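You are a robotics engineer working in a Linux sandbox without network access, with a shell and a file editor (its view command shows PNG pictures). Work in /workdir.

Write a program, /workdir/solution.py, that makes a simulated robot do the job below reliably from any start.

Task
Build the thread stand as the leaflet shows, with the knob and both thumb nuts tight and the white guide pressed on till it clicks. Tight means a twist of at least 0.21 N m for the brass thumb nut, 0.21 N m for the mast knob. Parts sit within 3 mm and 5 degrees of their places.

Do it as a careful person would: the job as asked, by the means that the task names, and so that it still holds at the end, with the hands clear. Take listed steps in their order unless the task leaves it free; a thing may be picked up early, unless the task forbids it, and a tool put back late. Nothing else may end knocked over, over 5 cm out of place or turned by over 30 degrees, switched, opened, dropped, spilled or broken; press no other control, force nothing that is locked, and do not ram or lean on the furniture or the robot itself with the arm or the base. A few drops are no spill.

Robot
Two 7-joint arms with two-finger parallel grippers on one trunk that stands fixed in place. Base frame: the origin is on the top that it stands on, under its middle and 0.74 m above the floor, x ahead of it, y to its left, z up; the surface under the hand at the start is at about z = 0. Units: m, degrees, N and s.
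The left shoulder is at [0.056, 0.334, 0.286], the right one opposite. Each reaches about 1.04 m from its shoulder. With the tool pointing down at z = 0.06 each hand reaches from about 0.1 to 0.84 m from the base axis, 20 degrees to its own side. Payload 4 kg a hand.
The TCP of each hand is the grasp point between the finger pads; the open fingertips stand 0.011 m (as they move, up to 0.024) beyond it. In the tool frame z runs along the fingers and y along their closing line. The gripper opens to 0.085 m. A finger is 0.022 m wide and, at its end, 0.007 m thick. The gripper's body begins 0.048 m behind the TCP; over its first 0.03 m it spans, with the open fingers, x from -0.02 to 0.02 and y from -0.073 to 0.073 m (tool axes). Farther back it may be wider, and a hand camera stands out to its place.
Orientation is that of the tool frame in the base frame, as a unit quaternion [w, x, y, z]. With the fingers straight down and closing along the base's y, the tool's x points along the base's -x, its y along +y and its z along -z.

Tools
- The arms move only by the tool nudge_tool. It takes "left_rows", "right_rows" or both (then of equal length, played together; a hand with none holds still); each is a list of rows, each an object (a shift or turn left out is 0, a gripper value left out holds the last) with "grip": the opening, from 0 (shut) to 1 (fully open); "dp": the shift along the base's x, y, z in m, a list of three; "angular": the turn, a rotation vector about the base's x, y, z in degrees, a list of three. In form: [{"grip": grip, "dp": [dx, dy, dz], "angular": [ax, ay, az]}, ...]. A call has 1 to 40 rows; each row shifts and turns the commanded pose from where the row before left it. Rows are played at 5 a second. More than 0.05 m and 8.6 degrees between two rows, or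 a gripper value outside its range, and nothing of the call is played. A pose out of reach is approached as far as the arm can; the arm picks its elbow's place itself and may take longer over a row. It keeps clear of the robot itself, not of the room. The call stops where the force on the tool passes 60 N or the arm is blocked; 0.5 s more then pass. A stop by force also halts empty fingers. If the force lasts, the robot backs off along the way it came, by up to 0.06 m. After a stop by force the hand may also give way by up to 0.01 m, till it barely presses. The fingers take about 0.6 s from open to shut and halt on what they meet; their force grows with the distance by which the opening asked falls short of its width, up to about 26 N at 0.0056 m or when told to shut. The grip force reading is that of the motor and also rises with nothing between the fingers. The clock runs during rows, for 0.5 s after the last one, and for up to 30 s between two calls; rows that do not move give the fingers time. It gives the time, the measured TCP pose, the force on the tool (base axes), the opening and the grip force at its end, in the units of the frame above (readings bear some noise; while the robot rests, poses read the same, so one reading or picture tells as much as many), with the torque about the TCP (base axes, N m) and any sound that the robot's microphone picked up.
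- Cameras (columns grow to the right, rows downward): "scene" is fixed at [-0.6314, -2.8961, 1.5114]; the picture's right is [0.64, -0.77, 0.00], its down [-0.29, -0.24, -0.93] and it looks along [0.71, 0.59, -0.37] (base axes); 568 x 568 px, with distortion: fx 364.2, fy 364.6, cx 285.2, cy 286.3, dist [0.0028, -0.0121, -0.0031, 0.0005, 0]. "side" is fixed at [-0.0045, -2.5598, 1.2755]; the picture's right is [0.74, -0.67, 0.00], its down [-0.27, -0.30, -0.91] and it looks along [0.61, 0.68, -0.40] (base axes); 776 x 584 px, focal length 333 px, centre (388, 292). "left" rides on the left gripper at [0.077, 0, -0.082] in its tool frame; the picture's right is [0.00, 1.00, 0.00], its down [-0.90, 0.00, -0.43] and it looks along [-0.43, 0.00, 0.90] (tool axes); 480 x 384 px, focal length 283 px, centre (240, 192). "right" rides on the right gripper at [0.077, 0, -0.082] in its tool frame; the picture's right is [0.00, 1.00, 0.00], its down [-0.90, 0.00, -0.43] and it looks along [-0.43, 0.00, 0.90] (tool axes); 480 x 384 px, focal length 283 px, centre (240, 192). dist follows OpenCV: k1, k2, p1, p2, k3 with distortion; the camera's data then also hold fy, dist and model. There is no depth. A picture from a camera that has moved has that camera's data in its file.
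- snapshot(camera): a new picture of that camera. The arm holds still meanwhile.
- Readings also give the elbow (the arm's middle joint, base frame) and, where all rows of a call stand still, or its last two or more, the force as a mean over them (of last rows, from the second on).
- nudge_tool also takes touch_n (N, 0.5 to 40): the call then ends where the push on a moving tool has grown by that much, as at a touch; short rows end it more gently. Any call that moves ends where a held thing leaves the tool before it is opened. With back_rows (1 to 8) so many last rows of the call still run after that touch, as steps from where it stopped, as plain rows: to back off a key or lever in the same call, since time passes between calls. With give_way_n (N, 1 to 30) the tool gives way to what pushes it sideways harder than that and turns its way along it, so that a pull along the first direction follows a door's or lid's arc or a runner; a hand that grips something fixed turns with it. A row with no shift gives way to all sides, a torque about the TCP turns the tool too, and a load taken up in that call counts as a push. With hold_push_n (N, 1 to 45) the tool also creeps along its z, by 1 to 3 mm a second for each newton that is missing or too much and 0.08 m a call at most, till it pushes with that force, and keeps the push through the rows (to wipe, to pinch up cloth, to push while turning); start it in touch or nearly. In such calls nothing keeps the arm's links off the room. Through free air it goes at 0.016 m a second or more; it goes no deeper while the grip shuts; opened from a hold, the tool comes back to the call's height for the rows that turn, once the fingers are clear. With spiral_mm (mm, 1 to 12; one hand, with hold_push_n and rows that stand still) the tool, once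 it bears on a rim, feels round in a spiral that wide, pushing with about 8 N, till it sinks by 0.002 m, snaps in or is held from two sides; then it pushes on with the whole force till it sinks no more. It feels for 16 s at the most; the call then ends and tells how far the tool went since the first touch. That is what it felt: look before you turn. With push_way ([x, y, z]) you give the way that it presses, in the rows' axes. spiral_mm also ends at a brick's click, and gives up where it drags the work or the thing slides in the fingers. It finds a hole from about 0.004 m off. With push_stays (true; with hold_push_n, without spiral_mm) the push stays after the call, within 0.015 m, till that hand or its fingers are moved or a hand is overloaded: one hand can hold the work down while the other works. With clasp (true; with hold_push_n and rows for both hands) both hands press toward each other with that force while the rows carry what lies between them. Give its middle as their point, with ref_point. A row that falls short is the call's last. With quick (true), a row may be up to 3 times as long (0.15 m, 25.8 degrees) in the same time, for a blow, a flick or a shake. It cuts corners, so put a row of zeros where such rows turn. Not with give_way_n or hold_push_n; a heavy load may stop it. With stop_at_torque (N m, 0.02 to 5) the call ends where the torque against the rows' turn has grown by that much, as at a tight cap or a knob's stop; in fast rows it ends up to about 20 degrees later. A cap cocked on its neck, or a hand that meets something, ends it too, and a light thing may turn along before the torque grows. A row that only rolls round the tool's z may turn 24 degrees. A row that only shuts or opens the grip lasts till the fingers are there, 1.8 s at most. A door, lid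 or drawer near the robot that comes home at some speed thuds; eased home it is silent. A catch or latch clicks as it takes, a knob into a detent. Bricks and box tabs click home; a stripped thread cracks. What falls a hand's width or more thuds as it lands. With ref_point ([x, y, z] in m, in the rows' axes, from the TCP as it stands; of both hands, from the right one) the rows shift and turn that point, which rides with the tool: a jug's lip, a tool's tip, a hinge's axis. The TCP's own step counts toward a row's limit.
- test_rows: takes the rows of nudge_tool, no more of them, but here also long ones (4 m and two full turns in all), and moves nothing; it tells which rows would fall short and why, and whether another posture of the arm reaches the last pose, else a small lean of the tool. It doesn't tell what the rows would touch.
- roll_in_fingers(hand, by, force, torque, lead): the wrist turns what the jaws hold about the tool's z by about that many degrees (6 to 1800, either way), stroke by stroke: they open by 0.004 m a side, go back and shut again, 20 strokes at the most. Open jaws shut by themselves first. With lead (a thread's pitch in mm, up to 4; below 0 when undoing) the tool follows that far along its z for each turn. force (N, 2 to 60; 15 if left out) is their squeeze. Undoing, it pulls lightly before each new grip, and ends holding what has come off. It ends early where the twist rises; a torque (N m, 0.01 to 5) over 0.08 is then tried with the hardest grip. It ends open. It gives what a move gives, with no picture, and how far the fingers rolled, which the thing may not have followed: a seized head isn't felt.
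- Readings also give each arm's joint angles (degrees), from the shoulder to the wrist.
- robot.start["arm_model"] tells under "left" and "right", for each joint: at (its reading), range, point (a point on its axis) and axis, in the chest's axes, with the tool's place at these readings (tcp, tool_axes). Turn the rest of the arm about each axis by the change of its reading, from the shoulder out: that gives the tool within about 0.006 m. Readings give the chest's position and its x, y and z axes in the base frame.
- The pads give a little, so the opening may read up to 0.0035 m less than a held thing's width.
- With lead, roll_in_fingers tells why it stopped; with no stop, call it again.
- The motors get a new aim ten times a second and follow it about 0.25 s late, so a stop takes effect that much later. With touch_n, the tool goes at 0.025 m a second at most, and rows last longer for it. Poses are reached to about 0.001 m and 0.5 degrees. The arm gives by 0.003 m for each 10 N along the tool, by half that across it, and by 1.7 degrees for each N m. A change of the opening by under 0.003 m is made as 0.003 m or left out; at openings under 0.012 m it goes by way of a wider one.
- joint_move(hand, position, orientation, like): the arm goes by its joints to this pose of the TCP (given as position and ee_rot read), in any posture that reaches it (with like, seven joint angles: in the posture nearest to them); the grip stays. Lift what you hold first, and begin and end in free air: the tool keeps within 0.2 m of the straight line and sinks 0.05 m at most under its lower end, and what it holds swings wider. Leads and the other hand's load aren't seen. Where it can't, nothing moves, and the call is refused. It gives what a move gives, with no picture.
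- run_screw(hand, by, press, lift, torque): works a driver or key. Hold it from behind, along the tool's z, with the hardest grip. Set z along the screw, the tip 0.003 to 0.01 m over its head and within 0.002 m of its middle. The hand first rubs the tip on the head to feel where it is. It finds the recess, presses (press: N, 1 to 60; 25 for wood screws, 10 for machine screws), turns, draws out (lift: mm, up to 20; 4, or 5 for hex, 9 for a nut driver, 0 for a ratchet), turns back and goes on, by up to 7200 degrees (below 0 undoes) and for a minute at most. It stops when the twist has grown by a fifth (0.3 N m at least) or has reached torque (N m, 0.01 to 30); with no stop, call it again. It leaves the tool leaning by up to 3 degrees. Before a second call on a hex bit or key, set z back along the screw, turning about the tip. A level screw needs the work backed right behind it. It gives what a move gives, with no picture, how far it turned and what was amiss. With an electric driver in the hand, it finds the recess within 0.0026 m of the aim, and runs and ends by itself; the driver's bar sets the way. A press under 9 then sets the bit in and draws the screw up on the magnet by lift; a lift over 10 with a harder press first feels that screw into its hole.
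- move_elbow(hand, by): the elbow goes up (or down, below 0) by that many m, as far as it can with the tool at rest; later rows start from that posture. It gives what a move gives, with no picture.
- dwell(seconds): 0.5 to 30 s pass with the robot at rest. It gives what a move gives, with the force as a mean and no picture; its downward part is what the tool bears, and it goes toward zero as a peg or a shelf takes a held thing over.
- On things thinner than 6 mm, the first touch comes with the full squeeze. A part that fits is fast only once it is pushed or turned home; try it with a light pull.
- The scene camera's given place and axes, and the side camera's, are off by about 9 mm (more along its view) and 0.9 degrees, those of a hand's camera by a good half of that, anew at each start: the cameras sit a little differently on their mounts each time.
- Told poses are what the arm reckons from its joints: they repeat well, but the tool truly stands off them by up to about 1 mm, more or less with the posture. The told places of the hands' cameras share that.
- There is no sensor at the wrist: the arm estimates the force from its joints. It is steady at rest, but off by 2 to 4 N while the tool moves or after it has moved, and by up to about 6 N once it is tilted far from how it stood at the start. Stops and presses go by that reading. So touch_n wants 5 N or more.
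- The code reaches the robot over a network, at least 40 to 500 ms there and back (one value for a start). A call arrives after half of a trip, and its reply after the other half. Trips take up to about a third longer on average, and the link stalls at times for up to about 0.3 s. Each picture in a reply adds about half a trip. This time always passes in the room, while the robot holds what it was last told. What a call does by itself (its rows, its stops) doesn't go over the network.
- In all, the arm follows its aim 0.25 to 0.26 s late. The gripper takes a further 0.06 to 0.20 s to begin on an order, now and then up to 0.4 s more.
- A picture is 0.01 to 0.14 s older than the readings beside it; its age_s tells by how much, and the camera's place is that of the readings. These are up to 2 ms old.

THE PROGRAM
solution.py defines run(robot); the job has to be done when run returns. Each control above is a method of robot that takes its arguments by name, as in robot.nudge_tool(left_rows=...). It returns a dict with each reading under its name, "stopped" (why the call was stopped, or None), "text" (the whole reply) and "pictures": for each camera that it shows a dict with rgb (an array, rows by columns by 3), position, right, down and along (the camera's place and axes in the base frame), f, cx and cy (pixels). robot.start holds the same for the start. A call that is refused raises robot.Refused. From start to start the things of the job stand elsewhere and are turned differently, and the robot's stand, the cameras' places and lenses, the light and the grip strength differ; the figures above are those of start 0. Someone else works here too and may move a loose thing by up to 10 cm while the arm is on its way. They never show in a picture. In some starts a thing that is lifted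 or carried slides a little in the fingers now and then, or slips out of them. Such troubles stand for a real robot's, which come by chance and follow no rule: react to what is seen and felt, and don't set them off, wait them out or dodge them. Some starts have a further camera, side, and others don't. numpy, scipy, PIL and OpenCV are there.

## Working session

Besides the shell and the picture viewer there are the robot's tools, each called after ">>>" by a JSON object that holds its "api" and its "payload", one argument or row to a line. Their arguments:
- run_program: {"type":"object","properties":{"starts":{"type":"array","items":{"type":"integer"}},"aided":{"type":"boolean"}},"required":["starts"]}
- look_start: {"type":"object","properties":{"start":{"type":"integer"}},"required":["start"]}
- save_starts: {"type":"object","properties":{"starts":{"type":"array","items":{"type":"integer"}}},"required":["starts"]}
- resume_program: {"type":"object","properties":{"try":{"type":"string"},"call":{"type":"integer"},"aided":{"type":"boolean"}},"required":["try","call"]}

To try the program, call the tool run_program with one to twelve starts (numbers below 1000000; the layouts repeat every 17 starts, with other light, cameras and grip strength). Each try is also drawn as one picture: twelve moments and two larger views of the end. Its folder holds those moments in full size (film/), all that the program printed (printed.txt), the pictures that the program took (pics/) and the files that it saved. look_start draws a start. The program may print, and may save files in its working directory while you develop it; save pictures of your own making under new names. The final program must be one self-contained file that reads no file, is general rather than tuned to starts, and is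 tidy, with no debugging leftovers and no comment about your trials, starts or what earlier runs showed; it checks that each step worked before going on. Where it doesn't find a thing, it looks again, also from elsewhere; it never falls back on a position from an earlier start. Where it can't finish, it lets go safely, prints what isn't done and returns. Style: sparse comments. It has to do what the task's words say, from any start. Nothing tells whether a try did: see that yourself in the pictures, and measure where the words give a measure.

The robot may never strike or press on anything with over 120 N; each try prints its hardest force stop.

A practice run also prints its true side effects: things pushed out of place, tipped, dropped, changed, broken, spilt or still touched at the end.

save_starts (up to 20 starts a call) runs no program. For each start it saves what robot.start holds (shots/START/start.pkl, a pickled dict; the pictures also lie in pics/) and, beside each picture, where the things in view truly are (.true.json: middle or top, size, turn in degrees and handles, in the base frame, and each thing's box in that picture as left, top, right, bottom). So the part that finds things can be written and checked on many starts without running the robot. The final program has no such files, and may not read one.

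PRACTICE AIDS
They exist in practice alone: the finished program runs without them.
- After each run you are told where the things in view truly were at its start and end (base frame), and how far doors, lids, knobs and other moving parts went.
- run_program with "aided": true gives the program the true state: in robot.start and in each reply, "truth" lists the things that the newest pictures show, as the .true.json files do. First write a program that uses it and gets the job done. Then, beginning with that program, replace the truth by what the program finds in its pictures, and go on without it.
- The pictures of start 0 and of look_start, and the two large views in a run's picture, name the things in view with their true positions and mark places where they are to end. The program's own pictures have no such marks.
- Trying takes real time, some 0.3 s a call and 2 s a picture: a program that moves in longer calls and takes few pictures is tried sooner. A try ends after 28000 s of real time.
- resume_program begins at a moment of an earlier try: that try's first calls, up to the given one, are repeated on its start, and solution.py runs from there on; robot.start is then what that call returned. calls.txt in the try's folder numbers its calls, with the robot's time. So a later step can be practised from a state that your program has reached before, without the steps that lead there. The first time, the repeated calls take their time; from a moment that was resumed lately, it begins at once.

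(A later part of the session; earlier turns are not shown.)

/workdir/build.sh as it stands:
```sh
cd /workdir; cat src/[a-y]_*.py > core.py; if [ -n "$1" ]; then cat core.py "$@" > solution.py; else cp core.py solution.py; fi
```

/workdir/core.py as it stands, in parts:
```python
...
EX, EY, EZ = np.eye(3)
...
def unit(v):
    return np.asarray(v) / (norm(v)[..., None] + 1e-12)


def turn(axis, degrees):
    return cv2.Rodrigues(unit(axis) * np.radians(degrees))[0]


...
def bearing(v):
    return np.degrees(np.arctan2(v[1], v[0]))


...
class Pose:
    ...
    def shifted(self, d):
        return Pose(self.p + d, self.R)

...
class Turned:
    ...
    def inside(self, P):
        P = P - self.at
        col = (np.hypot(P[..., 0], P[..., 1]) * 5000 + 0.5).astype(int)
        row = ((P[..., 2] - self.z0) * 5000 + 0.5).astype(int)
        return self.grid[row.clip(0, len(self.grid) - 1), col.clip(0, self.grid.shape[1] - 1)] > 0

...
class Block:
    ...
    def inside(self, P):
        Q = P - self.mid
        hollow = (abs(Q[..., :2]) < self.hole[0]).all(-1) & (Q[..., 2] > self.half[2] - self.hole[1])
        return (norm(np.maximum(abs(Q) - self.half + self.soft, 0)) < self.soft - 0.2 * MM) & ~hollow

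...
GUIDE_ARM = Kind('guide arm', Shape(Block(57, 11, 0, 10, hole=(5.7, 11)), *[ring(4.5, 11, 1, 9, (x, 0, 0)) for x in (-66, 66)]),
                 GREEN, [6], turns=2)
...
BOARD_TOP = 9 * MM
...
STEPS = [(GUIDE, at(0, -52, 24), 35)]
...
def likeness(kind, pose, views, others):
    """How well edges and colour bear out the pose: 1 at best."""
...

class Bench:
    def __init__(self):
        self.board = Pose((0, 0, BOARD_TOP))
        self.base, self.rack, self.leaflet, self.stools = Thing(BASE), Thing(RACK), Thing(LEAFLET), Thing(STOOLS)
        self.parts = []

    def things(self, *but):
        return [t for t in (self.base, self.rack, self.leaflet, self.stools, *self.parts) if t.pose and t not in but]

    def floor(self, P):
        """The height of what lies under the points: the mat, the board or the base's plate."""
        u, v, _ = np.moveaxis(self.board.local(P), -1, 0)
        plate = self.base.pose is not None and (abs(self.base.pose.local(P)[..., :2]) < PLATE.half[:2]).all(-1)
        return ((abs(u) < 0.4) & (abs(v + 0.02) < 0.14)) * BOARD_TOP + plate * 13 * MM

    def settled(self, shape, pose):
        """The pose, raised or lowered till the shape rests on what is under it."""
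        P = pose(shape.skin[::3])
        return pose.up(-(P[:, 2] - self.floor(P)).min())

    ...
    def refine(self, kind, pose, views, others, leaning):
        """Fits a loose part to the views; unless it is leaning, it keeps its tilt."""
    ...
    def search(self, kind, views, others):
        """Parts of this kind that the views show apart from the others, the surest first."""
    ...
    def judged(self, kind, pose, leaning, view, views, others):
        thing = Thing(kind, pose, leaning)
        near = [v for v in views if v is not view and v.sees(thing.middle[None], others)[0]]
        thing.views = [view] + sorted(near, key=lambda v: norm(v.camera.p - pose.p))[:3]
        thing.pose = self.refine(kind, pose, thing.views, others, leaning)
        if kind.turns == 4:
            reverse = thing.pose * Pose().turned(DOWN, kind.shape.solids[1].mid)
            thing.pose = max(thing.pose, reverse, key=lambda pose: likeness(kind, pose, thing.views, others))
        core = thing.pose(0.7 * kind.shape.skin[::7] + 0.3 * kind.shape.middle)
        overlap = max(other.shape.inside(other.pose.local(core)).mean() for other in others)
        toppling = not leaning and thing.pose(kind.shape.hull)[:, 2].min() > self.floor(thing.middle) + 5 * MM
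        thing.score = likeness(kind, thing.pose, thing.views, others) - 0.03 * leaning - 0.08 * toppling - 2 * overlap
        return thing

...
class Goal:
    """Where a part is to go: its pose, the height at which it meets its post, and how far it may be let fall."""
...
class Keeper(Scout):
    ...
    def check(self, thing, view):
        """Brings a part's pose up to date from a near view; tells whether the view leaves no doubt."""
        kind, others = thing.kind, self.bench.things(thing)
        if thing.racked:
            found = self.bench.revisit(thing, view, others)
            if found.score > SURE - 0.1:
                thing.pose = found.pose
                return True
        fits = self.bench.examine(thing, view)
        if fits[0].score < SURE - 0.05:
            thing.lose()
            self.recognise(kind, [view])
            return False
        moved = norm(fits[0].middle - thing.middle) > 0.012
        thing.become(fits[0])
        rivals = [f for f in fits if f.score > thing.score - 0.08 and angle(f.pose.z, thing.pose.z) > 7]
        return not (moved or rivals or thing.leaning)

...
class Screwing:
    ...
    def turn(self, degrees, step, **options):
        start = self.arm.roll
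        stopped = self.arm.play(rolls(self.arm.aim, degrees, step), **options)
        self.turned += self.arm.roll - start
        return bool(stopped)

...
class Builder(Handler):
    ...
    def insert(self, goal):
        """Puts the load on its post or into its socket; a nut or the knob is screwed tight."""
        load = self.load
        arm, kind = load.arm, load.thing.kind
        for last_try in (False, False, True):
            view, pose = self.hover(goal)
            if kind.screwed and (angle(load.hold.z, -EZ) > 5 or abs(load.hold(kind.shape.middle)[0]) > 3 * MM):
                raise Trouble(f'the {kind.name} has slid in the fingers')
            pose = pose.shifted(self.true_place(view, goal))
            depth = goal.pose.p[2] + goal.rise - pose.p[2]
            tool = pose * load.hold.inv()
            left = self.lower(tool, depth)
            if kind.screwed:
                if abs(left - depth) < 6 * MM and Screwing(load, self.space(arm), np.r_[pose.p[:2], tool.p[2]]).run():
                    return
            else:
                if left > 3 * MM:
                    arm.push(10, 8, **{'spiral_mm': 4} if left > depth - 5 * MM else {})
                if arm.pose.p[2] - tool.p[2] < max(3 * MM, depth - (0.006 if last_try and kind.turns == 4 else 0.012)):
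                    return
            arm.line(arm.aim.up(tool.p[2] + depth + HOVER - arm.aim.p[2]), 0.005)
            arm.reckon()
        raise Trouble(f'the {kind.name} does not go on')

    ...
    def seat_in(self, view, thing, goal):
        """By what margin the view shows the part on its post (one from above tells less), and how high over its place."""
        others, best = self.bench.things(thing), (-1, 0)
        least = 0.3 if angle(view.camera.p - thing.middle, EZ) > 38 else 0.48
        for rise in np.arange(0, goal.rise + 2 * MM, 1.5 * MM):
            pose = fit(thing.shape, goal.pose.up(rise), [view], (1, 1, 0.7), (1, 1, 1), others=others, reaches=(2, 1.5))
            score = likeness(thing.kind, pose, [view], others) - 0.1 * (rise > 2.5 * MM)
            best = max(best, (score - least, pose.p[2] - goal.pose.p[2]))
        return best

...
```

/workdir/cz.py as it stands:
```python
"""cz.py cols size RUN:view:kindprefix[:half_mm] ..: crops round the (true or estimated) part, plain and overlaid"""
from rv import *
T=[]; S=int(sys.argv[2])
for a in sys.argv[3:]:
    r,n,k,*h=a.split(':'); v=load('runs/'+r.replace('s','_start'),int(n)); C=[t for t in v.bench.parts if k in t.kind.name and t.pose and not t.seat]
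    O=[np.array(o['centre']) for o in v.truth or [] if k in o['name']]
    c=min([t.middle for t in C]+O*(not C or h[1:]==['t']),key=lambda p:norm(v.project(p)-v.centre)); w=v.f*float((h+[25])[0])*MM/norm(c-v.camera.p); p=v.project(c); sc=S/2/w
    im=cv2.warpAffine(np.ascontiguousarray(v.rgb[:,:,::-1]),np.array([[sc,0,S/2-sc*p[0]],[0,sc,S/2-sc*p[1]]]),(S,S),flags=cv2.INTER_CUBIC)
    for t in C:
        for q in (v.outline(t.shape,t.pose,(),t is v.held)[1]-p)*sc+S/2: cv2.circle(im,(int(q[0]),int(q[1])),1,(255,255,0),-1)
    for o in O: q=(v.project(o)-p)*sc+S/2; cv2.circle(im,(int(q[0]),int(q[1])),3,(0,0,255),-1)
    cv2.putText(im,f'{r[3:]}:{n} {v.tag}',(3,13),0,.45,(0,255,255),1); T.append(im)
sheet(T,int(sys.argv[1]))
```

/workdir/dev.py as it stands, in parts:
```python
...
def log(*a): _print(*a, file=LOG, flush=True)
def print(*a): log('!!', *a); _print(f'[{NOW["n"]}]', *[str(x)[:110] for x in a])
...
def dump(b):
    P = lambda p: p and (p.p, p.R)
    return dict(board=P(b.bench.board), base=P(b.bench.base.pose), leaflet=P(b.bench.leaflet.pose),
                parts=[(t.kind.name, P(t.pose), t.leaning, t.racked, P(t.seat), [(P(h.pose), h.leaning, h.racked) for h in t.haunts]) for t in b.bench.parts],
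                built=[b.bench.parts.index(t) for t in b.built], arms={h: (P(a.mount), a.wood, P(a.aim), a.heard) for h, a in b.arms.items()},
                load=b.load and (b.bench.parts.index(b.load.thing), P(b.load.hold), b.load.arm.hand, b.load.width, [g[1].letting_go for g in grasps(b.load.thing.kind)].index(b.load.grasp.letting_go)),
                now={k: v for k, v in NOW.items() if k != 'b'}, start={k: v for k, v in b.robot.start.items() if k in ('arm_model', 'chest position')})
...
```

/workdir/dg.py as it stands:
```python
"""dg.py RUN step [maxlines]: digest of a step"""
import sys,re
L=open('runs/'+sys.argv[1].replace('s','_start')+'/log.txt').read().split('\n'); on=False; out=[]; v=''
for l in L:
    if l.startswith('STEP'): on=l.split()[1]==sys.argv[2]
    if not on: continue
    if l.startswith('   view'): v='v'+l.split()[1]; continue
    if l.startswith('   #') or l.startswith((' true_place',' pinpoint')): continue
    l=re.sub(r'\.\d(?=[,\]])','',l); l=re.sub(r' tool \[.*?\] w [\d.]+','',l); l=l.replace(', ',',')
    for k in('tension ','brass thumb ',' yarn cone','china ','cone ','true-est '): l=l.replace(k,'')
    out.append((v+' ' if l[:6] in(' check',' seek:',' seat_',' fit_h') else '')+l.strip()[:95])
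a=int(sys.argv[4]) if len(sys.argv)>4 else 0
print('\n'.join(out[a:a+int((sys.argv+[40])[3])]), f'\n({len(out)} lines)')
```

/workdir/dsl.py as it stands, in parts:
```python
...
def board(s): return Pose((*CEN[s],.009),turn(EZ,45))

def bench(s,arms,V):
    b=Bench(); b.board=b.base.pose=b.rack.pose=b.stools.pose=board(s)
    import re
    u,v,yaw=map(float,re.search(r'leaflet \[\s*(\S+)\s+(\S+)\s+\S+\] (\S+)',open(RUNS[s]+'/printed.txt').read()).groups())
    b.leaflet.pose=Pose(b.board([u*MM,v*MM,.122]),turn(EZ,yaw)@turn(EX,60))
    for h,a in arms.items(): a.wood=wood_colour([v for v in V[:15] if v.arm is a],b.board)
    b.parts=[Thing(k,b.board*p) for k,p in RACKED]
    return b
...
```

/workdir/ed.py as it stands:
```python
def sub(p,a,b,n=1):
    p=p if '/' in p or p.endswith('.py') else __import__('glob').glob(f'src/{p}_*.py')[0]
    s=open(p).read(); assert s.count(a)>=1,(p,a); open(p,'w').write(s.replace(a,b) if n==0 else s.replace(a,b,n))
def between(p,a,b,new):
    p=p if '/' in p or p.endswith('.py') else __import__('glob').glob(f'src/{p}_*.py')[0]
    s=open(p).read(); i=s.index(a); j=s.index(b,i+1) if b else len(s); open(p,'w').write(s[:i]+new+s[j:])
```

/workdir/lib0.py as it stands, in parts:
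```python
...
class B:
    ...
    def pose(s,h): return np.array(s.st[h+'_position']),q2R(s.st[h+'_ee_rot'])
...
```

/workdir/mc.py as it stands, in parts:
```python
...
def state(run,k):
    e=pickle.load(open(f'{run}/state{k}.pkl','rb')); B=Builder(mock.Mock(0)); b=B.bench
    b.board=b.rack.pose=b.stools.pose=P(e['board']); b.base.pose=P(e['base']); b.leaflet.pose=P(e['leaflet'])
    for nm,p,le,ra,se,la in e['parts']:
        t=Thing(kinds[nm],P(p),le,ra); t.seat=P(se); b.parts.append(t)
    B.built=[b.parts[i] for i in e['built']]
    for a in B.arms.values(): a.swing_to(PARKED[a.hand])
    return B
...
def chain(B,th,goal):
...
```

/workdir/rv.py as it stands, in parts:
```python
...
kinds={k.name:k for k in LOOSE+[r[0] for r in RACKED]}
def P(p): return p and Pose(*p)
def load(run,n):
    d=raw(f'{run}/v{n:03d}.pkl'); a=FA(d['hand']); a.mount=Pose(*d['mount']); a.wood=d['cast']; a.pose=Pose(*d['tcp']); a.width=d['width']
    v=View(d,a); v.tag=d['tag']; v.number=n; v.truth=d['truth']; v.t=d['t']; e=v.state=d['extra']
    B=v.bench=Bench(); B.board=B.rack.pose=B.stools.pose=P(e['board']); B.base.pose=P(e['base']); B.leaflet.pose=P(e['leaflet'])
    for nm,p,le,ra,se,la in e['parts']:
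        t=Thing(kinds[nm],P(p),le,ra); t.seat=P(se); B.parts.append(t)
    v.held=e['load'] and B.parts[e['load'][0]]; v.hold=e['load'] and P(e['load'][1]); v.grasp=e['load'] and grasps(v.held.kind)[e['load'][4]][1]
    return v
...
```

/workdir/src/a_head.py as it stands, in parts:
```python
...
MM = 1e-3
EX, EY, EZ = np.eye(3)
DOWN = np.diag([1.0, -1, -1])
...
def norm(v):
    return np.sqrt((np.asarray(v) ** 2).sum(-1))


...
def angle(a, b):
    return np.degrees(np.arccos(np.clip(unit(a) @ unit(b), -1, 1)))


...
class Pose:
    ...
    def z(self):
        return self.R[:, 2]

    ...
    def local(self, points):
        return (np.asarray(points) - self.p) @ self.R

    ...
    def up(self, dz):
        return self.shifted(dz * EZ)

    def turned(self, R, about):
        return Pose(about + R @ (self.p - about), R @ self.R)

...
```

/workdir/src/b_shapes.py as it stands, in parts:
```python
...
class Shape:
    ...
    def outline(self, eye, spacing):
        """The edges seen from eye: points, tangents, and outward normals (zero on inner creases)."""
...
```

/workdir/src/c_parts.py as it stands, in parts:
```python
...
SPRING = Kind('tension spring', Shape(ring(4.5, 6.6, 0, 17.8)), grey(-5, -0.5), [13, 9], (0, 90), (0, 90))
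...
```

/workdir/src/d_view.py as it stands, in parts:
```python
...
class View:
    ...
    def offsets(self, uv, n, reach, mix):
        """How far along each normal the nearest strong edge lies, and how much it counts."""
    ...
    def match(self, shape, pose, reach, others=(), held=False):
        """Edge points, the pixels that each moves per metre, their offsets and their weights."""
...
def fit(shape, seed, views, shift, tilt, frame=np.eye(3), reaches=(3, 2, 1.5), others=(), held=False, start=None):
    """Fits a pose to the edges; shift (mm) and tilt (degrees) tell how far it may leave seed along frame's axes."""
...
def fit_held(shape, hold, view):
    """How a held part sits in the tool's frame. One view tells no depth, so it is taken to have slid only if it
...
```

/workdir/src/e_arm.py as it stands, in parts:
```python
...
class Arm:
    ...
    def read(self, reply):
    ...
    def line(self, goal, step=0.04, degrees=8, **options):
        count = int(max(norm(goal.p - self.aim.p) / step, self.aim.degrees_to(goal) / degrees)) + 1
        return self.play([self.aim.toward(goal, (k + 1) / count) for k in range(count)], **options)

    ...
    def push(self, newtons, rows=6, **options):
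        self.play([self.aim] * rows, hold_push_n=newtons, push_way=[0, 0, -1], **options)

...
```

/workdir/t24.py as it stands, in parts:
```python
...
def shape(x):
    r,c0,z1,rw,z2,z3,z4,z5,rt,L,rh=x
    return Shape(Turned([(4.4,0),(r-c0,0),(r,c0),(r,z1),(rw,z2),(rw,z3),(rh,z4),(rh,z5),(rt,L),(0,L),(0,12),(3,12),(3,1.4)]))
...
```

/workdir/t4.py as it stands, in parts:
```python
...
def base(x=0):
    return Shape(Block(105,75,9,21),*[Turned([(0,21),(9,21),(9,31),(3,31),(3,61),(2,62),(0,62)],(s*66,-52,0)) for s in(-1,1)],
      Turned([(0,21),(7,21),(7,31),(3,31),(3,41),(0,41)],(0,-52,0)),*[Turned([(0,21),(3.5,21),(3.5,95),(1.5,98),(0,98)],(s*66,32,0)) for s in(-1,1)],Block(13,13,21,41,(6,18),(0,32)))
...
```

```bash
cd /workdir && export OMP_NUM_THREADS=1; python3 dg.py 021s37 17 22; python3 dg.py 021s43 16 30;  python3 dg.py 021s43 17 10; python3 dg.py 021s43 18 24; grep -n -A22 "STEP 18" runs/021_start43/log.txt | cut -c1-200 | tail -14
```

```text
STEP 17 guide arm after call 337 t817.3 cpu 67
v87 check: True guide arm [-0,-122,13] t0 s0.00R
plan: left cost 28 tilt 0 to [-0,32,248]
!! the guide arm slipped out
v89 seek: guide arm [4,-177,-3] t0 s0.70
v90 check: False guide arm [4,-177,-3] t1 s0.73
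v91 check: True guide arm [4,-178,-3] t1 s0.72
plan: none (2s)
plan: none
plan: none
plan: none
!! there is no way to take the guide arm
v92 check: True guide arm [4,-178,-3] t1 s0.72
plan: none
plan: none
plan: none
plan: none
!! there is no way to take the guide arm
v93 check: True guide arm [4,-178,-3] t0 s0.72
plan: none
plan: none
plan: none 
(75 lines)
STEP 16 silver mast after call 383 t999.3 cpu 106
v103 check: False silver mast [-141,-99,9] t90 s0.57
v104 check: True silver mast [-141,-99,9] t90 s0.56
plan: right cost 86 tilt 60 to [0,32,127]
v106 fit_held: [-0,0,-0] [-0,-0,-0] e0.49
lower: left 0.0 of 19,off [-0,-0]
v107 seat_in: 0.01 0.5 
(7 lines)
STEP 17 guide arm after call 398 t1035.2 cpu 108
v108 check: True guide arm [0,-121,13] t0 s0.00R
plan: left cost 32 tilt 0 to [0,32,248]
v110 fit_held: [0,-0,0] [0,0,0] e0.72
lower: left 0.1 of 15,off [-0,0]
v111 seat_in: 0.15 1.0 
(6 lines)
STEP 18 mast knob after call 412 t1067.3 cpu 109
v112 check: True mast knob [175,71,12] t0 s0.85
plan: left cost 14 tilt 0 to [0,32,258]
v114 fit_held: [0,-0,0] [-0,0,0] e0.57
lower: left 9.5 of 6,off [-0,-0]
!! the mast knob has come off
v116 seek: mast knob [-187,132,3] t62 s0.60 (2s)
v117 check: True mast knob [-186,131,3] t63 s0.68
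plan: none (16s)
plan: none (15s)
plan: none (15s)
plan: none (17s)
!! there is no way to take the mast knob
v118 check: False mast knob [-186,131,3] t60 s0.73
v119 check: True mast knob [-186,131,4] t60 s0.75
plan: none (15s)
plan: none (15s)
plan: none (15s)
plan: none (15s)
!! there is no way to take the mast knob
v120 check: False mast knob [-186,131,5] t60 s0.76L
v121 check: True mast knob [-185,131,4] t62 s0.75
plan: none (16s)
plan: none (16s) 
(80 lines)
607-   #418 t1078.5 l1 [175.3, 71.5, 33.2] F[1.5, -0.2, 1.9] w27.5 J3,7 -34,112 e0.57  
608-   #419 t1080.1 l4 [175.1, 71.4, 63.2] F[2.3, -1.0, -0.4] w27.5 J3,7 -36,114 e0.58  
609-   #420 t1089.0 l40 [0.1, 32.2, 313.4] F[1.5, -1.4, 1.2] w27.5 J3,7 4,-139 e0.69  
610-   view 114 #421 hover
611- fit_held: [0.1, -0.0, 0.1] [-0.1, 0.0, 0.0] e0.57  
612- true_place: [0.3, -1.5, 0.0] 
613-   #422 t1092.0 l11 [0.2, 29.9, 301.3] F[2.2, -0.4, 1.2] w27.5 J3,7 1,-140 e0.69 {'touch_n': 7} {'stopped': 'row 9 (: the force on the tool changed by as much as was asked; the', 'stopped in row':
614- lower: left 9.5 of 6.5, off [-0.1, -0.6] 
615-   #423 t1093.7 l4 [0.2, 30.5, 301.3] F[2.7, -0.3, 4.9] w27.5 J3,7 1,-140 e0.69 {'hold_push_n': 5} 
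616-   #424 t1101.5 l19 [0.1, 30.5, 301.7] F[1.5, -0.7, 4.2] w27.5 J3,7 -47,114 e0.68 {'hold_push_n': 5, 'stop_at_torque': 0.45} 
617-   #425 t1102.5 l1 [0.3, 31.0, 301.3] F[1.3, -0.9, 2.2] w27.5 J3,7 -47,114 e0.68  
618-   #426 t1108.5 l15 [0.7, 30.8, 299.9] F[2.5, -0.6, 0.4] w0.0 J3,7 88,-93 e0.63  {'heard': 'thud'}
619-!! the mast knob has come off
620-   #427 t1109.9 l1 [0.7, 30.8, 299.9] F[2.4, -0.6, 0.5] w41.5 J3,7 88,-93 e0.63  
```

```bash
cd /workdir && export OMP_NUM_THREADS=1; grep -n "silver mast" runs/021_start43/log.txt | cut -c1-150 | head; grep -n -B3 -A3 "check: .* silver mast \[-1" runs/021_start43/log.txt | grep view; python3 cz.py 3 380 021s43:103:silver:85 021s43:104:silver:85 021s43:105:silver:70 021s43:106:silver:60 021s43:107:silver:60 021s43:117:knob:80
```

```text
312: check: True silver mast [344.9, -107.7, 70.0] t2 s0.00R 
328: check: True silver mast [-140.9, -99.5, 9.3] t90 s0.63 
552:STEP 16 silver mast after call 383 t999.3 cpu 106
555: check: False silver mast [-141.8, -99.1, 9.3] t90 s0.57 
558: check: True silver mast [-141.7, -99.0, 9.2] t90 s0.56 
327-   view 65 #231 let_go
330-   view 66 #233 look_at
554-   view 103 #385 look_at
557-   view 104 #387 look_at
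561-   view 105 #389 take
```

View /workdir/v.png

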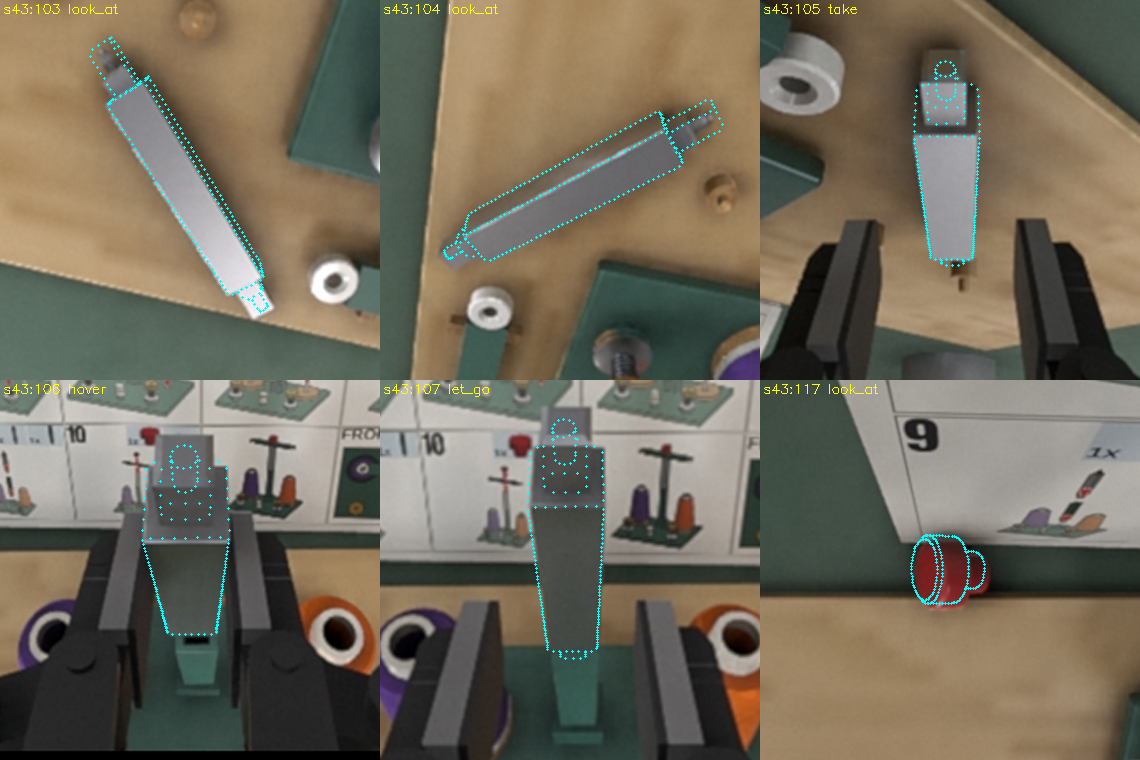

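```bash
cd /workdir && export OMP_NUM_THREADS=1; cat > t40.py <<'EOF'
"""collect mast views"""
from rv import *
out=[]
for run in sorted(glob.glob('runs/01[78]_start*')+glob.glob('runs/02[01]_start*')):
    for f in sorted(glob.glob(run+'/v[0-9]*.pkl')):
        try: d=pickle.load(open(f,'rb'))
        except Exception: continue
        e=d.get('extra')
        if not e or not e['parts']: continue
        for i in (6,7):
            nm,p,le,ra,se,la=e['parts'][i]
            if not p or ra or se: continue
            k=kinds[nm]; c=P(p)(k.shape.middle); cam=np.array(d['position'])
            if norm(c-cam)<0.3 and angle(c-cam,d['along'])<32: out.append((run,int(f[-7:-4]),i,d['tag'],bool(e['load'] and e['load'][0]==i),round(angle(P(p).z,EZ))))
pickle.dump(out,open('mastviews.pkl','wb'))
import collections
print(len(out),collections.Counter((o[2],o[4],o[5]>45) for o in out))
EOF
python3 t40.py
cat > t41.py <<'EOF'
from rv import *
import collections
R=collections.defaultdict(list)
def ends(k,pose,v,others,held):
    body=k.shape.solids[1]
    Pp,g,off,w=v.match(k.shape,pose,3,others,held)
    far=abs(pose.local(Pp)[:,2]-body.mid[2])>body.half[2]+9*MM
    w=w/min(8,300/max(1,len(Pp)))
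    return (w*np.exp(-off**2)-0.3)[far].sum()/(far.sum()+8)
for run,n,i,tag,held,tilt in pickle.load(open('mastviews.pkl','rb')):
    try: v=load(run,n)
    except Exception: continue
    t=v.bench.parts[i]; k=t.kind; others=v.bench.things(t); S=[]
    if held: pose=v.tool*fit_held(k.shape,v.hold,v)
    elif tilt>45: pose=v.bench.refine(k,t.pose,[v],others,t.leaning)
    else: pose=fit(k.shape,t.pose,[v],(1,1,.7),1,others=others)
    rev=pose*Pose().turned(DOWN,k.shape.solids[1].mid)
    L=[likeness(k,p,[v],others) for p in (pose,rev)]
    if max(L)<0.4 and not held: continue
    E=[ends(k,p,v,others,False) for p in (pose,rev)]
    R[k.name[:3],'held' if held else 'lying' if tilt>45 else 'up',run[6:].replace('_start','s') if tilt>45 and not held or run[-6:] in('tart43','tart28') else ''].append((n,round(E[0]-E[1],2),round(L[0]-L[1],2)))
for k,x in sorted(R.items()):
    if k[2]: print(*k,' '.join(f'{n}:{a:+.2f}/{b:+.2f}' for n,a,b in x))
    else: print(*k,len(x),np.sort([a for n,a,b in x])[[0,1,2,3,len(x)//2,-1]],np.sort([b for n,a,b in x])[[0,1,2,len(x)//2]])
EOF
python3 t41.py
```

```text
247 Counter({(7, False, True): 69, (6, False, False): 43, (6, False, True): 34, (7, True, False): 31, (6, True, False): 28, (7, False, False): 26, (7, True, True): 13, (6, True, True): 3})
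gre held  26 [-0.04  0.01  0.01  0.04  0.15  0.37] [0.02 0.04 0.04 0.1 ]
gre held 20s28 99:+0.06/+0.09 103:-0.06/-0.02 107:+0.00/-0.16 108:+0.06/-0.01
gre held 21s43 101:+0.38/+0.10
gre lying 17s3 53:+0.27/+0.08 56:+0.14/+0.46 86:+0.20/+0.07 87:+0.18/+0.06 119:+0.02/+0.02
gre lying 20s23 141:+0.29/+0.11 142:+0.31/+0.12 143:+0.33/+0.12
gre lying 20s24 117:-0.44/-0.10 118:+0.32/+0.11 119:+0.46/+0.15
gre lying 20s28 97:+0.22/+0.09 98:+0.28/+0.05 100:+0.18/-0.00 101:-0.18/-0.10 102:-0.18/-0.02 104:+0.02/+0.00 105:-0.26/-0.02 106:-0.09/-0.06
gre up  25 [-0.15 -0.14 -0.13 -0.1   0.01  0.19] [0.01 0.01 0.01 0.07]
gre up 20s28 110:+0.05/+0.01
gre up 21s43 102:+0.05/+0.09
sil held  42 [-0.09 -0.    0.01  0.03  0.15  0.41] [-0.09 -0.07 -0.07  0.03]
sil held 21s43 64:+0.01/-0.05 106:-0.05/-0.13
sil lying 18s16 56:+0.21/+0.12 69:+0.21/-0.01 101:+0.25/+0.11 102:+0.11/+0.00
sil lying 18s2 75:+0.24/+0.04 96:+0.19/+0.11 97:+0.28/+0.08 98:+0.23/+0.07
sil lying 18s5 72:+0.09/+0.00 98:+0.32/+0.06 106:-0.19/-0.02 107:+0.31/+0.08 108:+0.04/+0.02
sil lying 20s25 454:+0.34/+0.09 455:+0.14/+0.03
sil lying 20s26 90:+0.33/+0.12 100:+0.14/+0.11 101:+0.11/+0.12 102:+0.11/+0.10 103:+0.36/+0.18 135:+0.25/+0.10 136:+0.12/+0.03
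sil lying 20s29 144:+0.23/+0.13 145:+0.25/+0.14 147:+0.28/+0.08 148:+0.23/+0.08 150:+0.24/+0.10 151:+0.22/+0.07 152:+0.26/+0.04
sil lying 21s36 100:+0.31/+0.14 121:+0.36/+0.11 122:+0.05/+0.01
sil lying 21s38 111:+0.29/+0.05 112:+0.19/+0.07 114:+0.33/+0.06 115:+0.27/+0.13 116:+0.30/+0.08
sil lying 21s39 77:+0.31/+0.15 89:+0.27/+0.12 120:+0.41/+0.08 121:+0.16/+0.00
sil lying 21s43 65:+0.09/-0.01 84:-0.17/-0.07 103:-0.29/-0.05 104:-0.11/-0.01 105:-0.06/-0.17
sil lying 21s49 104:-0.39/-0.12 105:+0.44/+0.12 106:+0.25/+0.02
sil lying 21s50 68:+0.30/+0.16 82:+0.11/+0.06 83:+0.14/+0.06 86:+0.35/+0.14 101:-0.02/+0.10 103:+0.39/+0.15 104:+0.38/+0.16 105:+0.37/+0.12 107:+0.29/+0.15 113:+0.21/+0.10 114:+0.20/+0.10 116:+0.41/+0.12 117:+0.42/+0.10 119:+0.12/+0.10 130:+0.25/+0.12 131:+0.30/+0.11
sil up  25 [-0.17 -0.1  -0.08 -0.07  0.1   0.38] [-0.09 -0.05 -0.05 -0.01]
sil up 21s43 107:-0.10/-0.12
```

```bash
cd /workdir && export OMP_NUM_THREADS=1; for a in "35 5" "36 5" "36 6" "36 0"; do set -- $a; python3 dg.py 021s$1 $2 26; done; for r in runs/021_start*; do echo -n "${r:14}: "; awk '/^STEP/{s=$2} /seat_in/{printf "%s%s", (s!=p?" |" s ": ":" "), $2 "/" int($3+0.5); p=s}' $r/log.txt | sed 's/0\././g'; echo; done
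```

```text
STEP 5 spring after call 122 t283.7 cpu 34
v40 check: True spring [-274,-32,18] t0 s0.00R
plan: right cost 41 tilt 0 to [-66,-52,32] (12s)
v42 fit_held: [-0,-0,-0] [0,-1,0] e0.74
lower: left 12.5 of 25,off [0,-0]
v43 seat_in: 0.15 10.0
v44 seat_in: 0.13 14.6
v45 seat_in: -0.07 10.2
v46 seat_in: 0.28 10.4
!! the spring is not down on its place
v47 check: True spring [-65,-51,52] t1 s0.00R
plan: right cost 34 tilt 0 to [-66,-52,32] (11s)
v49 fit_held: [-0,0,-0] [-0,-1,-0] e0.55
lower: left 22.9 of 25,off [-0,0]
v50 seat_in: -0.07 -0.5
v51 seat_in: 0.05 -0.5 
(16 lines)
STEP 5 spring after call 139 t268.0 cpu 37
v45 check: True spring [-274,-33,18] t1 s0.00R
plan: right cost 41 tilt 0 to [-66,-52,32] (11s)
v47 fit_held: [-0,-0,-0] [-0,-1,-0] e0.70
lower: left 12.1 of 25,off [-0,-0]
v48 seat_in: 0.13 9.8
v49 seat_in: 0.18 12.2
v50 seat_in: 0.05 11.1
v51 seat_in: 0.29 11.1
!! the spring is not down on its place
v52 check: True spring [-66,-51,52] t1 s0.00R
plan: right cost 35 tilt 0 to [-66,-52,32] (12s)
v54 fit_held: [0,0,-0] [0,-4,0] e0.66
v55 fit_held: [-0,0,-0] [0,-0,0] e0.63
lower: left 11.7 of 25,off [-0,-0]
v56 seat_in: 0.12 10.2
v57 seat_in: 0.19 12.6
v58 seat_in: 0.02 11.3
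v59 seat_in: 0.27 11.1
!! the spring is not down on its place
v60 check: True spring [-66,-51,52] t1 s0.00R
plan: right cost 34 tilt 0 to [-66,-52,32] (12s)
v62 fit_held: [-0,-0,0] [-0,-3,-0] e0.61
lower: left 23.2 of 25,off [0,-0]
v63 seat_in: -0.01 0.9
v64 seat_in: 0.19 -0.4 
(26 lines)
STEP 6 spring after call 198 t405.4 cpu 74
v65 check: True spring [274,-31,18] t2 s0.00R
plan: left cost 38 tilt 0 to [66,-52,32] (5s)
v67 fit_held: [0,0,0] [-0,-2,-0] e0.45
lower: left 11.5 of 25,off [-0,-0]
v68 seat_in: -0.09 1.3
v69 seat_in: -0.23 -0.5
v70 seat_in: -0.02 1.2
v71 seat_in: 0.16 1.0 
(9 lines)
STEP 0 guide after call 37 t71.0 cpu 15
v16 check: True guide [92,112,9] t90 s0.70
plan: right cost 116 tilt 60 to [-0,-52,24] (3s)
!! the guide cannot be put down as it is held
v18 fit_held: [0,0,0] [-0,-1,-0] e0.47
lower: left 0.2 of 0,off [-0,-0]
v19 check: True guide [-159,-120,8] t90 s0.89
v20 check: True guide [-159,-120,9] t90 s0.83
plan: right cost 116 tilt 60 to [-160,-120,0]
v22 fit_held: [-0,-0,-0] [0,1,0] e0.74
lower: left -0.5 of 0,off [-0,0]
v23 check: False guide [-160,-119,11] t1 s0.80
v24 check: False guide [-160,-118,11] t0 s0.84
v25 check: False guide [-160,-118,11] t1 s0.85
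plan: right cost 25 tilt 0 to [-0,-52,24]
v27 fit_held: [-0,0,0] [-0,-0,-0] e0.58
lower: left 8.4 of 10,off [-0,-0]
v28 seat_in: 0.45 0.1 
(18 lines)
35:  .37/1 |1: .28/0 |2: .26/1 |3: .31/2 |4: .28/1 |5: .15/10 .13/15 -.07/10 .28/10 -.07/0 .05/0 |6: -.03/0 -.19/0 .23/0 |7: .38/0 |8: .35/0 |9: .43/0 |10: .43/1 |11: .30/0 |12: .15/0 |13: .27/1 |14: .29/3 |15: .17/0 |16: .13/1 |17: .15/1 |18: .37/1
36:  .45/0 |1: .36/1 |2: .33/1 |3: .30/1 |4: .25/3 |5: .13/10 .18/12 .05/11 .29/11 .12/10 .19/13 .02/11 .27/11 -.01/1 .19/0 |6: -.09/1 -.23/0 -.02/1 .16/1 |7: .39/0 |8: .37/0 |9: .44/0 |10: .40/1 |11: .32/1 |12: .20/1 |13: .25/2 |14: .27/0 |15: .17/0 |16: .03/0 |17: .15/1 |18: .35/2
37:  .35/0 |1: .30/0 |2: .22/0 |3: .35/2 |4: .26/2 |5: -.04/0 .07/0 |6: -.16/1 -.18/0 .21/1 |7: .36/0 |8: .37/0 |9: .40/0 |10: .43/0 |11: .29/1 |12: .29/1 |13: .27/1 |14: .33/3 |15: .14/0 |16: .07/0
38:  .43/0 |1: .33/2 |2: .21/2 |3: .33/1 |4: .32/2 |5: -.00/0 .13/0 |6: -.09/0 -.13/0 .23/2 |7: .38/0 |8: .41/0 |9: .43/1 |10: .43/0 |11: .36/1 |12: .32/1 |13: .31/1 |14: .33/1 |15: .13/1 |16: .24/2 |17: .11/0 |18: .41/1
39:  .39/1 |1: .34/2 |2: .33/3 |3: .35/2 |4: .29/2 |5: -.08/0 .16/0 |6: -.12/0 -.22/0 .13/2 |7: .35/0 |8: .42/0 |9: .40/1 |10: .44/1 |11: .33/1 |12: .35/2 |13: .28/1 |14: .30/2 |15: .06/0 |16: .07/0 |17: .16/1 |18: .40/2
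41:  .40/1 |1: .32/0 |2: .16/0 |3: .33/1 |4: .21/1 |5: -.02/0 .10/0 |6: -.13/0 .11/1 |7: .39/0 |8: .42/0 |9: .41/0 |10: .51/0 |11: .19/1 |12: .40/2 |13: .32/2 |14: .30/1 |15: .13/0 |16: .04/0 |17: .13/1 |18: .44/2
43:  .39/1 |1: .38/2 |2: .24/2 |3: .41/1 |4: .34/2 |5: -.08/0 .13/1 |6: -.03/1 -.01/0 .07/0 |7: .39/0 |8: .36/0 |9: .42/0 |10: .43/0 |11: .21/0 |12: .36/1 |13: .31/1 |14: .29/2 |15: .20/0 |16: .01/1 |17: .15/1
47:  .43/1 |1: .32/1 |2: .24/0 |3: .34/1 |4: .32/1 |5: -.13/1 -.10/0 -.08/0 .12/0 |6: -.03/0 -.26/1 .03/3 |7: .40/-1 |8: .44/0 |9: .43/0 |10: .43/1 |11: .20/0 |12: .33/1 |13: .28/0 |14: .21/1 |15: .21/0 |16: .05/2 |17: .16/2 |18: .39/1
48:  .35/0 |1: .37/1 |2: .42/2 |3: .35/1 |4: .34/1 |5: .00/1 |6: .03/0 |7: .38/0 |8: .33/0 |9: .44/0 |10: .44/0 |11: .32/1 |12: .25/1 |13: .28/1 |14: .29/1 |15: .21/0 |16: .01/1 |17: .14/0 |18: .36/0
49:  .49/1 |1: .40/1 |2: .30/3 |3: .35/2 |4: .35/2 |5: -.10/0 .18/1 |6: -.12/2 -.14/1 .04/0 |7: .31/0 |8: .42/0 |9: .43/1 |10: .43/0 |11: .25/1 |12: .25/0 |13: .27/1 |14: .20/6 .45/1 |15: .18/0 |16: .00/0 |17: .08/1 |18: .32/1
50:  .32/1 |1: .31/0 |2: .30/1 |3: .38/2 |4: .36/1 |5: -.09/1 .16/0 |6: -.02/0 -.17/0 .24/0 |7: .37/0 |8: .44/0 |9: .44/1 |10: .44/0 |11: .33/1 |12: .24/1 |13: .29/1 |14: .31/2 |15: .14/1 |16: .25/0 |17: .16/0 |18: .40/1
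```

```bash
cd /workdir && export OMP_NUM_THREADS=1; cat > t42.py <<'EOF'
import glob,re,collections
R=collections.defaultdict(list)
for run in sorted(glob.glob('runs/018_start*')+glob.glob('runs/02[01]_start*')):
    L=open(run+'/log.txt').read().split('\n')
    for i,l in enumerate(L):
        if l.startswith('STEP'): kind=' '.join(l.split(' after')[0].split()[2:])
        m=re.match(r' lower: left (\S+) of ([\d.]+)',l)
        if m and float(m[2])>0 and 'nut' not in kind and 'knob' not in kind:
            left=float(m[1]); z=lambda s:eval(re.search(r'\[.*?\]',s)[0])
            if "'hold_push_n': 10" in L[i+1]:
                a,b=z(L[i-1]),z(L[i+1]); end=left+b[2]-a[2]
                R[kind].append(f"{left:.0f}{'s' if 'spiral' in L[i+1] else 'p'}{end:.0f}"+(f'({run[6:8]}s{run[14:]})' if abs(end)>3 else ''))
            else: R[kind].append('.')
for k,x in R.items(): print(k,x.count('.'),'free;',' '.join(a for a in x if a!='.'))
EOF
python3 t42.py; grep -A3 "left 22.9 of 25" runs/020_start20/log.txt | cut -c1-330 | head -4;  grep -B1 -A2 "left 12.5 of 25" runs/021_start35/log.txt | cut -c1-200 | head -4
```

```text
china guide 19 free; 9s0 7s-2 11s-0 9s-1 6s-0 8s1 10s1 9s1 9s0 9s0
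tension disc 102 free; 33s-1 34s-1 18s-11(20s17) 21s-9(20s21) 21p-0 22s-8(20s29) 21p0 17s-11(20s30) 10p-1 18s-12(21s43) 33s-1 18s-11(21s47) 21p3(21s47) 6p-11(21s49)
tension spring 19 free; 11p11(18s1) 23s-4(18s1) 23s-3(18s12) 25s12(18s13) 12p-1 24s-3(18s15) 11p-2 24s11(18s2) 23s-4(18s2) 23s-3(20s20) 24s-3 11p6(20s21) 23s-4(20s21) 17p17(20s23) 16p16(20s23) 16p16(20s23) 23s9(20s23) 11p11(20s24) 22s-4(20s24) 24s-2 19s-2 6p6(20s26) 23s-2 25s-1 12p12(21s35) 23s10(21s35) 12p12(21s36) 12p12(21s36) 23s-3 12p-2 11p-2 11p-2 25s12(21s39) 12p12(21s39) 12p-0 11p-2 12p12(21s48) 11p11(21s48) 24s10(21s50)
cork pad 46 free; 47p15(21s35) 30p9(21s47)
cone holder 48 free; 66s66(18s1) 66s58(18s1) 75s66(18s1)
purple yarn cone 24 free; 
orange yarn cone 24 free; 
green mast 21 free; 24s4(21s38) 17s-2 15s-3
silver mast 23 free; 10p10(18s5) 10p10(18s5) 10p10(18s5)
guide arm 22 free; 
 lower: left 22.9 of 25.7, off [-0.3, 0.8] 
   #143 t300.9 r8 [-73.1, -43.7, 59.1] F[-2.1, -0.9, -0.2] w12.4 J3,7 -32,128 e0.56 {'hold_push_n': 10, 'spiral_mm': 4} {'stopped': 'row 8 (: it sank and bears again, or is held from two sides; the co', 'the right tool': '[-0.0084, 0.0004, -0.026]', 'stopped in row': 'it sank and bears again, or is held from two sides; the comma
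   #144 t302.1 r1 [-73.0, -43.7, 59.1] F[-1.6, -0.2, -1.5] w22.8 J3,7 -32,128 e0.56  
   #145 t303.6 r4 [-71.2, -44.5, 103.8] F[-0.8, 0.9, -2.3] w22.8 J3,7 -33,130 e0.58  
   #133 t321.1 r16 [-64.9, -51.5, 76.0] F[-1.5, -1.1, -0.1] w13.7 J3,7 -10,105 e0.56 {'touch_n': 7} {'stopped': 'row 16 : the force on the tool changed by as much as was asked; the', 'stopped in row':
 lower: left 12.5 of 25.7, off [0.5, -0.0] 
   #134 t323.6 r8 [-64.7, -51.6, 75.9] F[-3.9, -3.0, 10.6] w13.7 J3,7 -10,105 e0.56 {'hold_push_n': 10} 
   #135 t325.4 r1 [-64.8, -51.5, 75.9] F[-1.5, -0.6, -0.1] w21.6 J3,7 -10,105 e0.56  
```

```bash
cd /workdir && export OMP_NUM_THREADS=1; cat > e7.py <<'EOF'
from ed import *
between('l',"                if left > 3 * MM:\n","            arm.line(arm.aim.up(tool.p[2] + depth","""                for spiral in (left > depth - 5 * MM, True):
                    if arm.pose.p[2] - tool.p[2] > 3 * MM:
                        arm.push(10, 8, **{'spiral_mm': 4} if spiral else {})
                *aside, left = arm.pose.p - tool.p
                if norm(aside) < 5.5 * MM and left < max(3 * MM, depth - (0.006 if last_try and kind.turns == 4 else 0.012)):
                    return
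""")
sub('l',"least = 0.3 if angle(view.camera.p - thing.middle, EZ) > 38 else 0.48","least = 0.48 if angle(view.camera.p - thing.middle, EZ) < 38 else 0.22 if thing.kind is SPRING else 0.33")
sub('f','''class Bench:''','''def right_way_round(mast, pose, views, others):
    """By how much the edges of a mast's ends fit this pose better than the reverse one, and that other pose."""
    body, margin = mast.solids[1], 0
    reverse = pose * Pose().turned(DOWN, body.mid)
    for view, (sign, way) in itertools.product(views, ((1, pose), (-1, reverse))):
        P, uv, n, _ = view.outline(mast, way, others)
        ends = abs(way.local(P)[:, 2] - body.mid[2]) > body.half[2] + 9 * MM
        if ends.any():
            offset, weight = view.offsets(uv[ends], n[ends], 3, np.eye(3))
            margin += sign * (weight * np.exp(-offset ** 2) - 0.3).sum() / (ends.sum() + 8)
    return margin, reverse


class Bench:''')
between('f',"            reverse = thing.pose * Pose()","        core = thing.pose","""            margin, reverse = right_way_round(kind.shape, thing.pose, thing.views, others)
            thing.pose = thing.pose if margin > 0 else reverse
""")
sub('j',"        return not (moved or rivals or thing.leaning)","""        either_way = kind.turns == 4 and right_way_round(kind.shape, thing.pose, thing.views, others)[0] < 0.35
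        return not (moved or rivals or either_way or thing.leaning)""")
EOF
python3 e7.py; sh build.sh; cat > t43.py <<'EOF'
import glob,re,collections
R=collections.defaultdict(list)
for run in sorted(glob.glob('runs/01[78]_start*')+glob.glob('runs/02[01]_start*')):
    L=open(run+'/log.txt').read().split('\n'); o=None; pend=None; forced=False
    for i,l in enumerate(L):
        m=re.match(r' (check: \w+|seek:) (.*?) (\[.*?\]) t(\d+)',l)
        if l.startswith('DROP'): forced=True
        if l.startswith('!!') and ('slipped' in l or 'come up' in l): pend=o
        if m:
            p=[round(x) for x in eval(m[3])]
            if pend: R[m[2][-12:]].append(('' if forced else '*')+f'{pend[0]},{pend[1]}>{p[0]},{p[1]},{p[2]}t{m[4]}'); pend=None; forced=False
            o=p
for k,x in R.items(): print(k,':',' '.join(x))
EOF
python3 t43.py
```

```text
green mast : *-40,-200>13,-119,64t12 *-344,-110>-344,-109,65t0 -344,-110>-124,-92,14t82 -345,-109>-152,-116,9t90 -345,-110>-128,-108,9t90 *-345,-109>-345,-109,66t0
cone holder : *271,188>-67,31,116t1 -420,27>-208,30,15t97 -211,19>-232,-13,15t99 -377,81>-379,78,26t0 346,-110>368,-157,28t1 *-478,-23>-390,-1,16t95 *235,96>234,96,27t0
guide arm : *0,-121>0,-121,14t0 0,-122>1,-122,14t1 0,-122>-1,-122,13t1 0,-122>1,-121,13t0 *0,-122>5,-178,-4t0
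china guide : -190,24>-162,-5,8t90 -174,84>-168,42,9t90 -71,101>-37,111,8t91 -211,56>-159,-1,9t82
tension disc : 155,-32>143,-33,10t47 -217,-32>-194,-34,8t36 -216,-32>-165,-34,9t28 -217,-31>-244,-42,3t0 156,-32>156,-31,12t1 -155,-32>-130,-34,3t0 *-120,-6>-120,-10,12t33 *-155,-32>-116,-54,7t32 -217,-33>-177,-37,3t0 *-176,-36>-176,-38,3t0 *217,-32>89,-134,2t0
nsion spring : -275,-32>-97,-131,5t89 -275,-32>-275,-34,18t1 -275,-32>-178,-36,8t1 276,-32>275,-31,18t3 -275,-33>-266,-48,6t90 275,-32>275,-32,18t4 276,-32>276,-31,18t4 276,-32>225,-85,6t89 -275,-32>-180,38,4t91 -276,-32>-174,-40,8t0 -274,-32>-216,-4,5t89 -276,-32>-198,-24,6t89
ss thumb nut : -330,-32>-231,-57,6t0 285,225>364,194,-3t0 *67,-52>67,-51,58t0 *67,-51>70,-52,56t1 *73,-59>73,-60,54t1 -335,-45>-261,-40,8t29 -354,-36>-326,-46,7t1 -346,-53>-340,-53,6t0 255,71>251,71,6t2 -364,-18>-363,-17,6t1 -279,-75>-198,-73,6t0 *387,20>384,17,7t0 *423,-81>380,-113,7t0
cork pad : -467,59>-261,-33,15t27 -244,-133>-244,-131,2t16 102,-220>97,-217,-6t0 218,-212>217,-213,-5t0 438,10>310,23,3t1
le yarn cone : -282,83>-275,84,57t0 -457,32>-219,38,25t95 *-398,79>-139,69,56t1
ge yarn cone : 304,88>156,-2,28t96 *399,-5>140,56,32t88
mast knob : 166,50>152,26,12t0 138,74>125,12,13t14 175,71>198,21,12t0 *199,22>-204,-113,12t180 158,79>167,25,12t179
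silver mast : 347,-110>162,-111,10t90 82,-221>80,-220,1t89 *344,-110>112,-93,10t91
```

```bash
cd /workdir && export OMP_NUM_THREADS=1; cat > mc2.py <<'EOF'
"""mc2.py seed count [kind]: drops that roll or slide till they meet something"""
from mc import *
from scipy.spatial import cKDTree
RUNS=['018_start1','018_start2','018_start5','018_start13','018_start15','018_start16','021_start38','021_start41','021_start48','021_start43','020_start25']
def case2(seed,only=None):
    r=np.random.default_rng(seed)
    while 1:
        s=r.choice(RUNS); k=r.integers(19); kind,place,entry=STEPS[k]
        if not only or only in kind.name: break
    B=state(f'runs/{s}',k); b=B.bench; goal=Goal(kind.shape,b.base.pose*place,BOARD_TOP+entry*MM)
    th=min([t for t in b.parts if t.kind is kind and not t.seat and t.pose],key=lambda t:norm(t.middle-goal.pose.p)); o=th.middle
    O=b.things(th); tree=cKDTree(np.vstack([t.pose(t.shape.skin) for t in O]))
    def free(pose):
        S=pose(kind.shape.skin[::3]); u,v,_=b.board.local(pose(kind.shape.middle))
        return v>-.26 and u<.45 and norm(pose.p[:2])>.13 and tree.query(S)[0].min()>2*MM and not any(t.shape.inside(t.pose.local(S)).any() for t in O)
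    while 1:
        tilt=r.choice(kind.rests); R=turn(EZ,r.uniform(0,360) if kind is not GUIDE_ARM else r.normal(45,25))@turn(EY,tilt); c=o+r.uniform(0,.6)*(goal.pose.p-o)+r.normal(0,.04,3)
        pose=b.settled(kind.shape,Pose(c-R@kind.shape.middle,R))
        if free(pose): break
    way=unit(np.cross(pose.z,EZ))*r.choice([-1,1]) if tilt%180 and not kind.turns else turn(EZ,r.uniform(0,360))@EX
    for _ in range(int(r.exponential(35 if tilt%180 and not kind.turns else 10))):
        new=b.settled(kind.shape,pose.shifted(2*MM*way))
        if new.p[2]>pose.p[2]+.2*MM or not free(new): break
        pose=new
    S=pose(kind.shape.skin); low=S[S[:,2]-b.floor(S)<1*MM]; lean=False
    m=pose(kind.shape.middle)
    if b.floor(m)<S[:,2].min()-4*MM:
        best=min((b.settled(kind.shape,pose.turned(turn(turn(EZ,a)@EX,t),m)) for a in range(0,360,15) for t in range(2,40,2)),key=lambda p:p(kind.shape.middle)[2])
        pose,lean=best,True
    th.pose,th.racked,th.leaning=pose,False,lean; u,v,z=b.board.local(th.middle)
    return B,th,goal,f'{seed} {s[1:3]}s{s[9:]} {kind.name[:14]} t{angle(pose.z,EZ):.0f}{"L"*lean} ({u*1e3:.0f},{v*1e3:.0f},{z*1e3:.0f}) y{bearing(b.board.R.T@pose.R@kind.lengthwise):.0f}:'
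if __name__=='__main__':
    seeds=list(map(int,sys.argv[1].split(','))) if ',' in sys.argv[1] else range(int(sys.argv[1]),int(sys.argv[1])+int(sys.argv[2]))
    for seed in seeds:
        B,th,goal,name=case2(seed,(sys.argv+[None]*2)[3]); t=time.time(); print(name,*chain(B,th,goal),f'{time.time()-t:.0f}s',flush=True)
EOF
mkdir -p snap && cp core.py snap/; nohup python3 mc2.py 0 150 > m1.txt 2>&1 &
nohup python3 mc2.py 150 150 > m2.txt 2>&1 &
sleep 560; wc -l m1.txt m2.txt; grep -h "FAIL\|LOOP\|Error" m1.txt m2.txt
```

```text
   90 m1.txt
  115 m2.txt
  205 total
9 18s15 silver mast t90 (119,-45,9) y-95: FAIL 5s
29 20s25 china guide t90 (-103,-91,9) y142: FAIL 24s
34 18s1 china guide t180 (51,87,12) y-81: FAIL 18s
35 18s2 tension spring t90 (409,-0,-2) y-68: FAIL 45s
41 21s41 mast knob t180 (62,112,12) y0: FAIL 31s
58 18s16 tension spring t90 (-230,-40,7) y107: FAIL 78s
82 21s41 mast knob t180 (131,78,12) y-17: FAIL 35s
150 18s16 china guide t180 (6,96,12) y-96: FAIL 19s
170 21s48 orange yarn co t95 (388,-259,15) y26: FAIL 19s
261 18s16 tension spring t90 (232,-34,7) y-86: FAIL 57s
```

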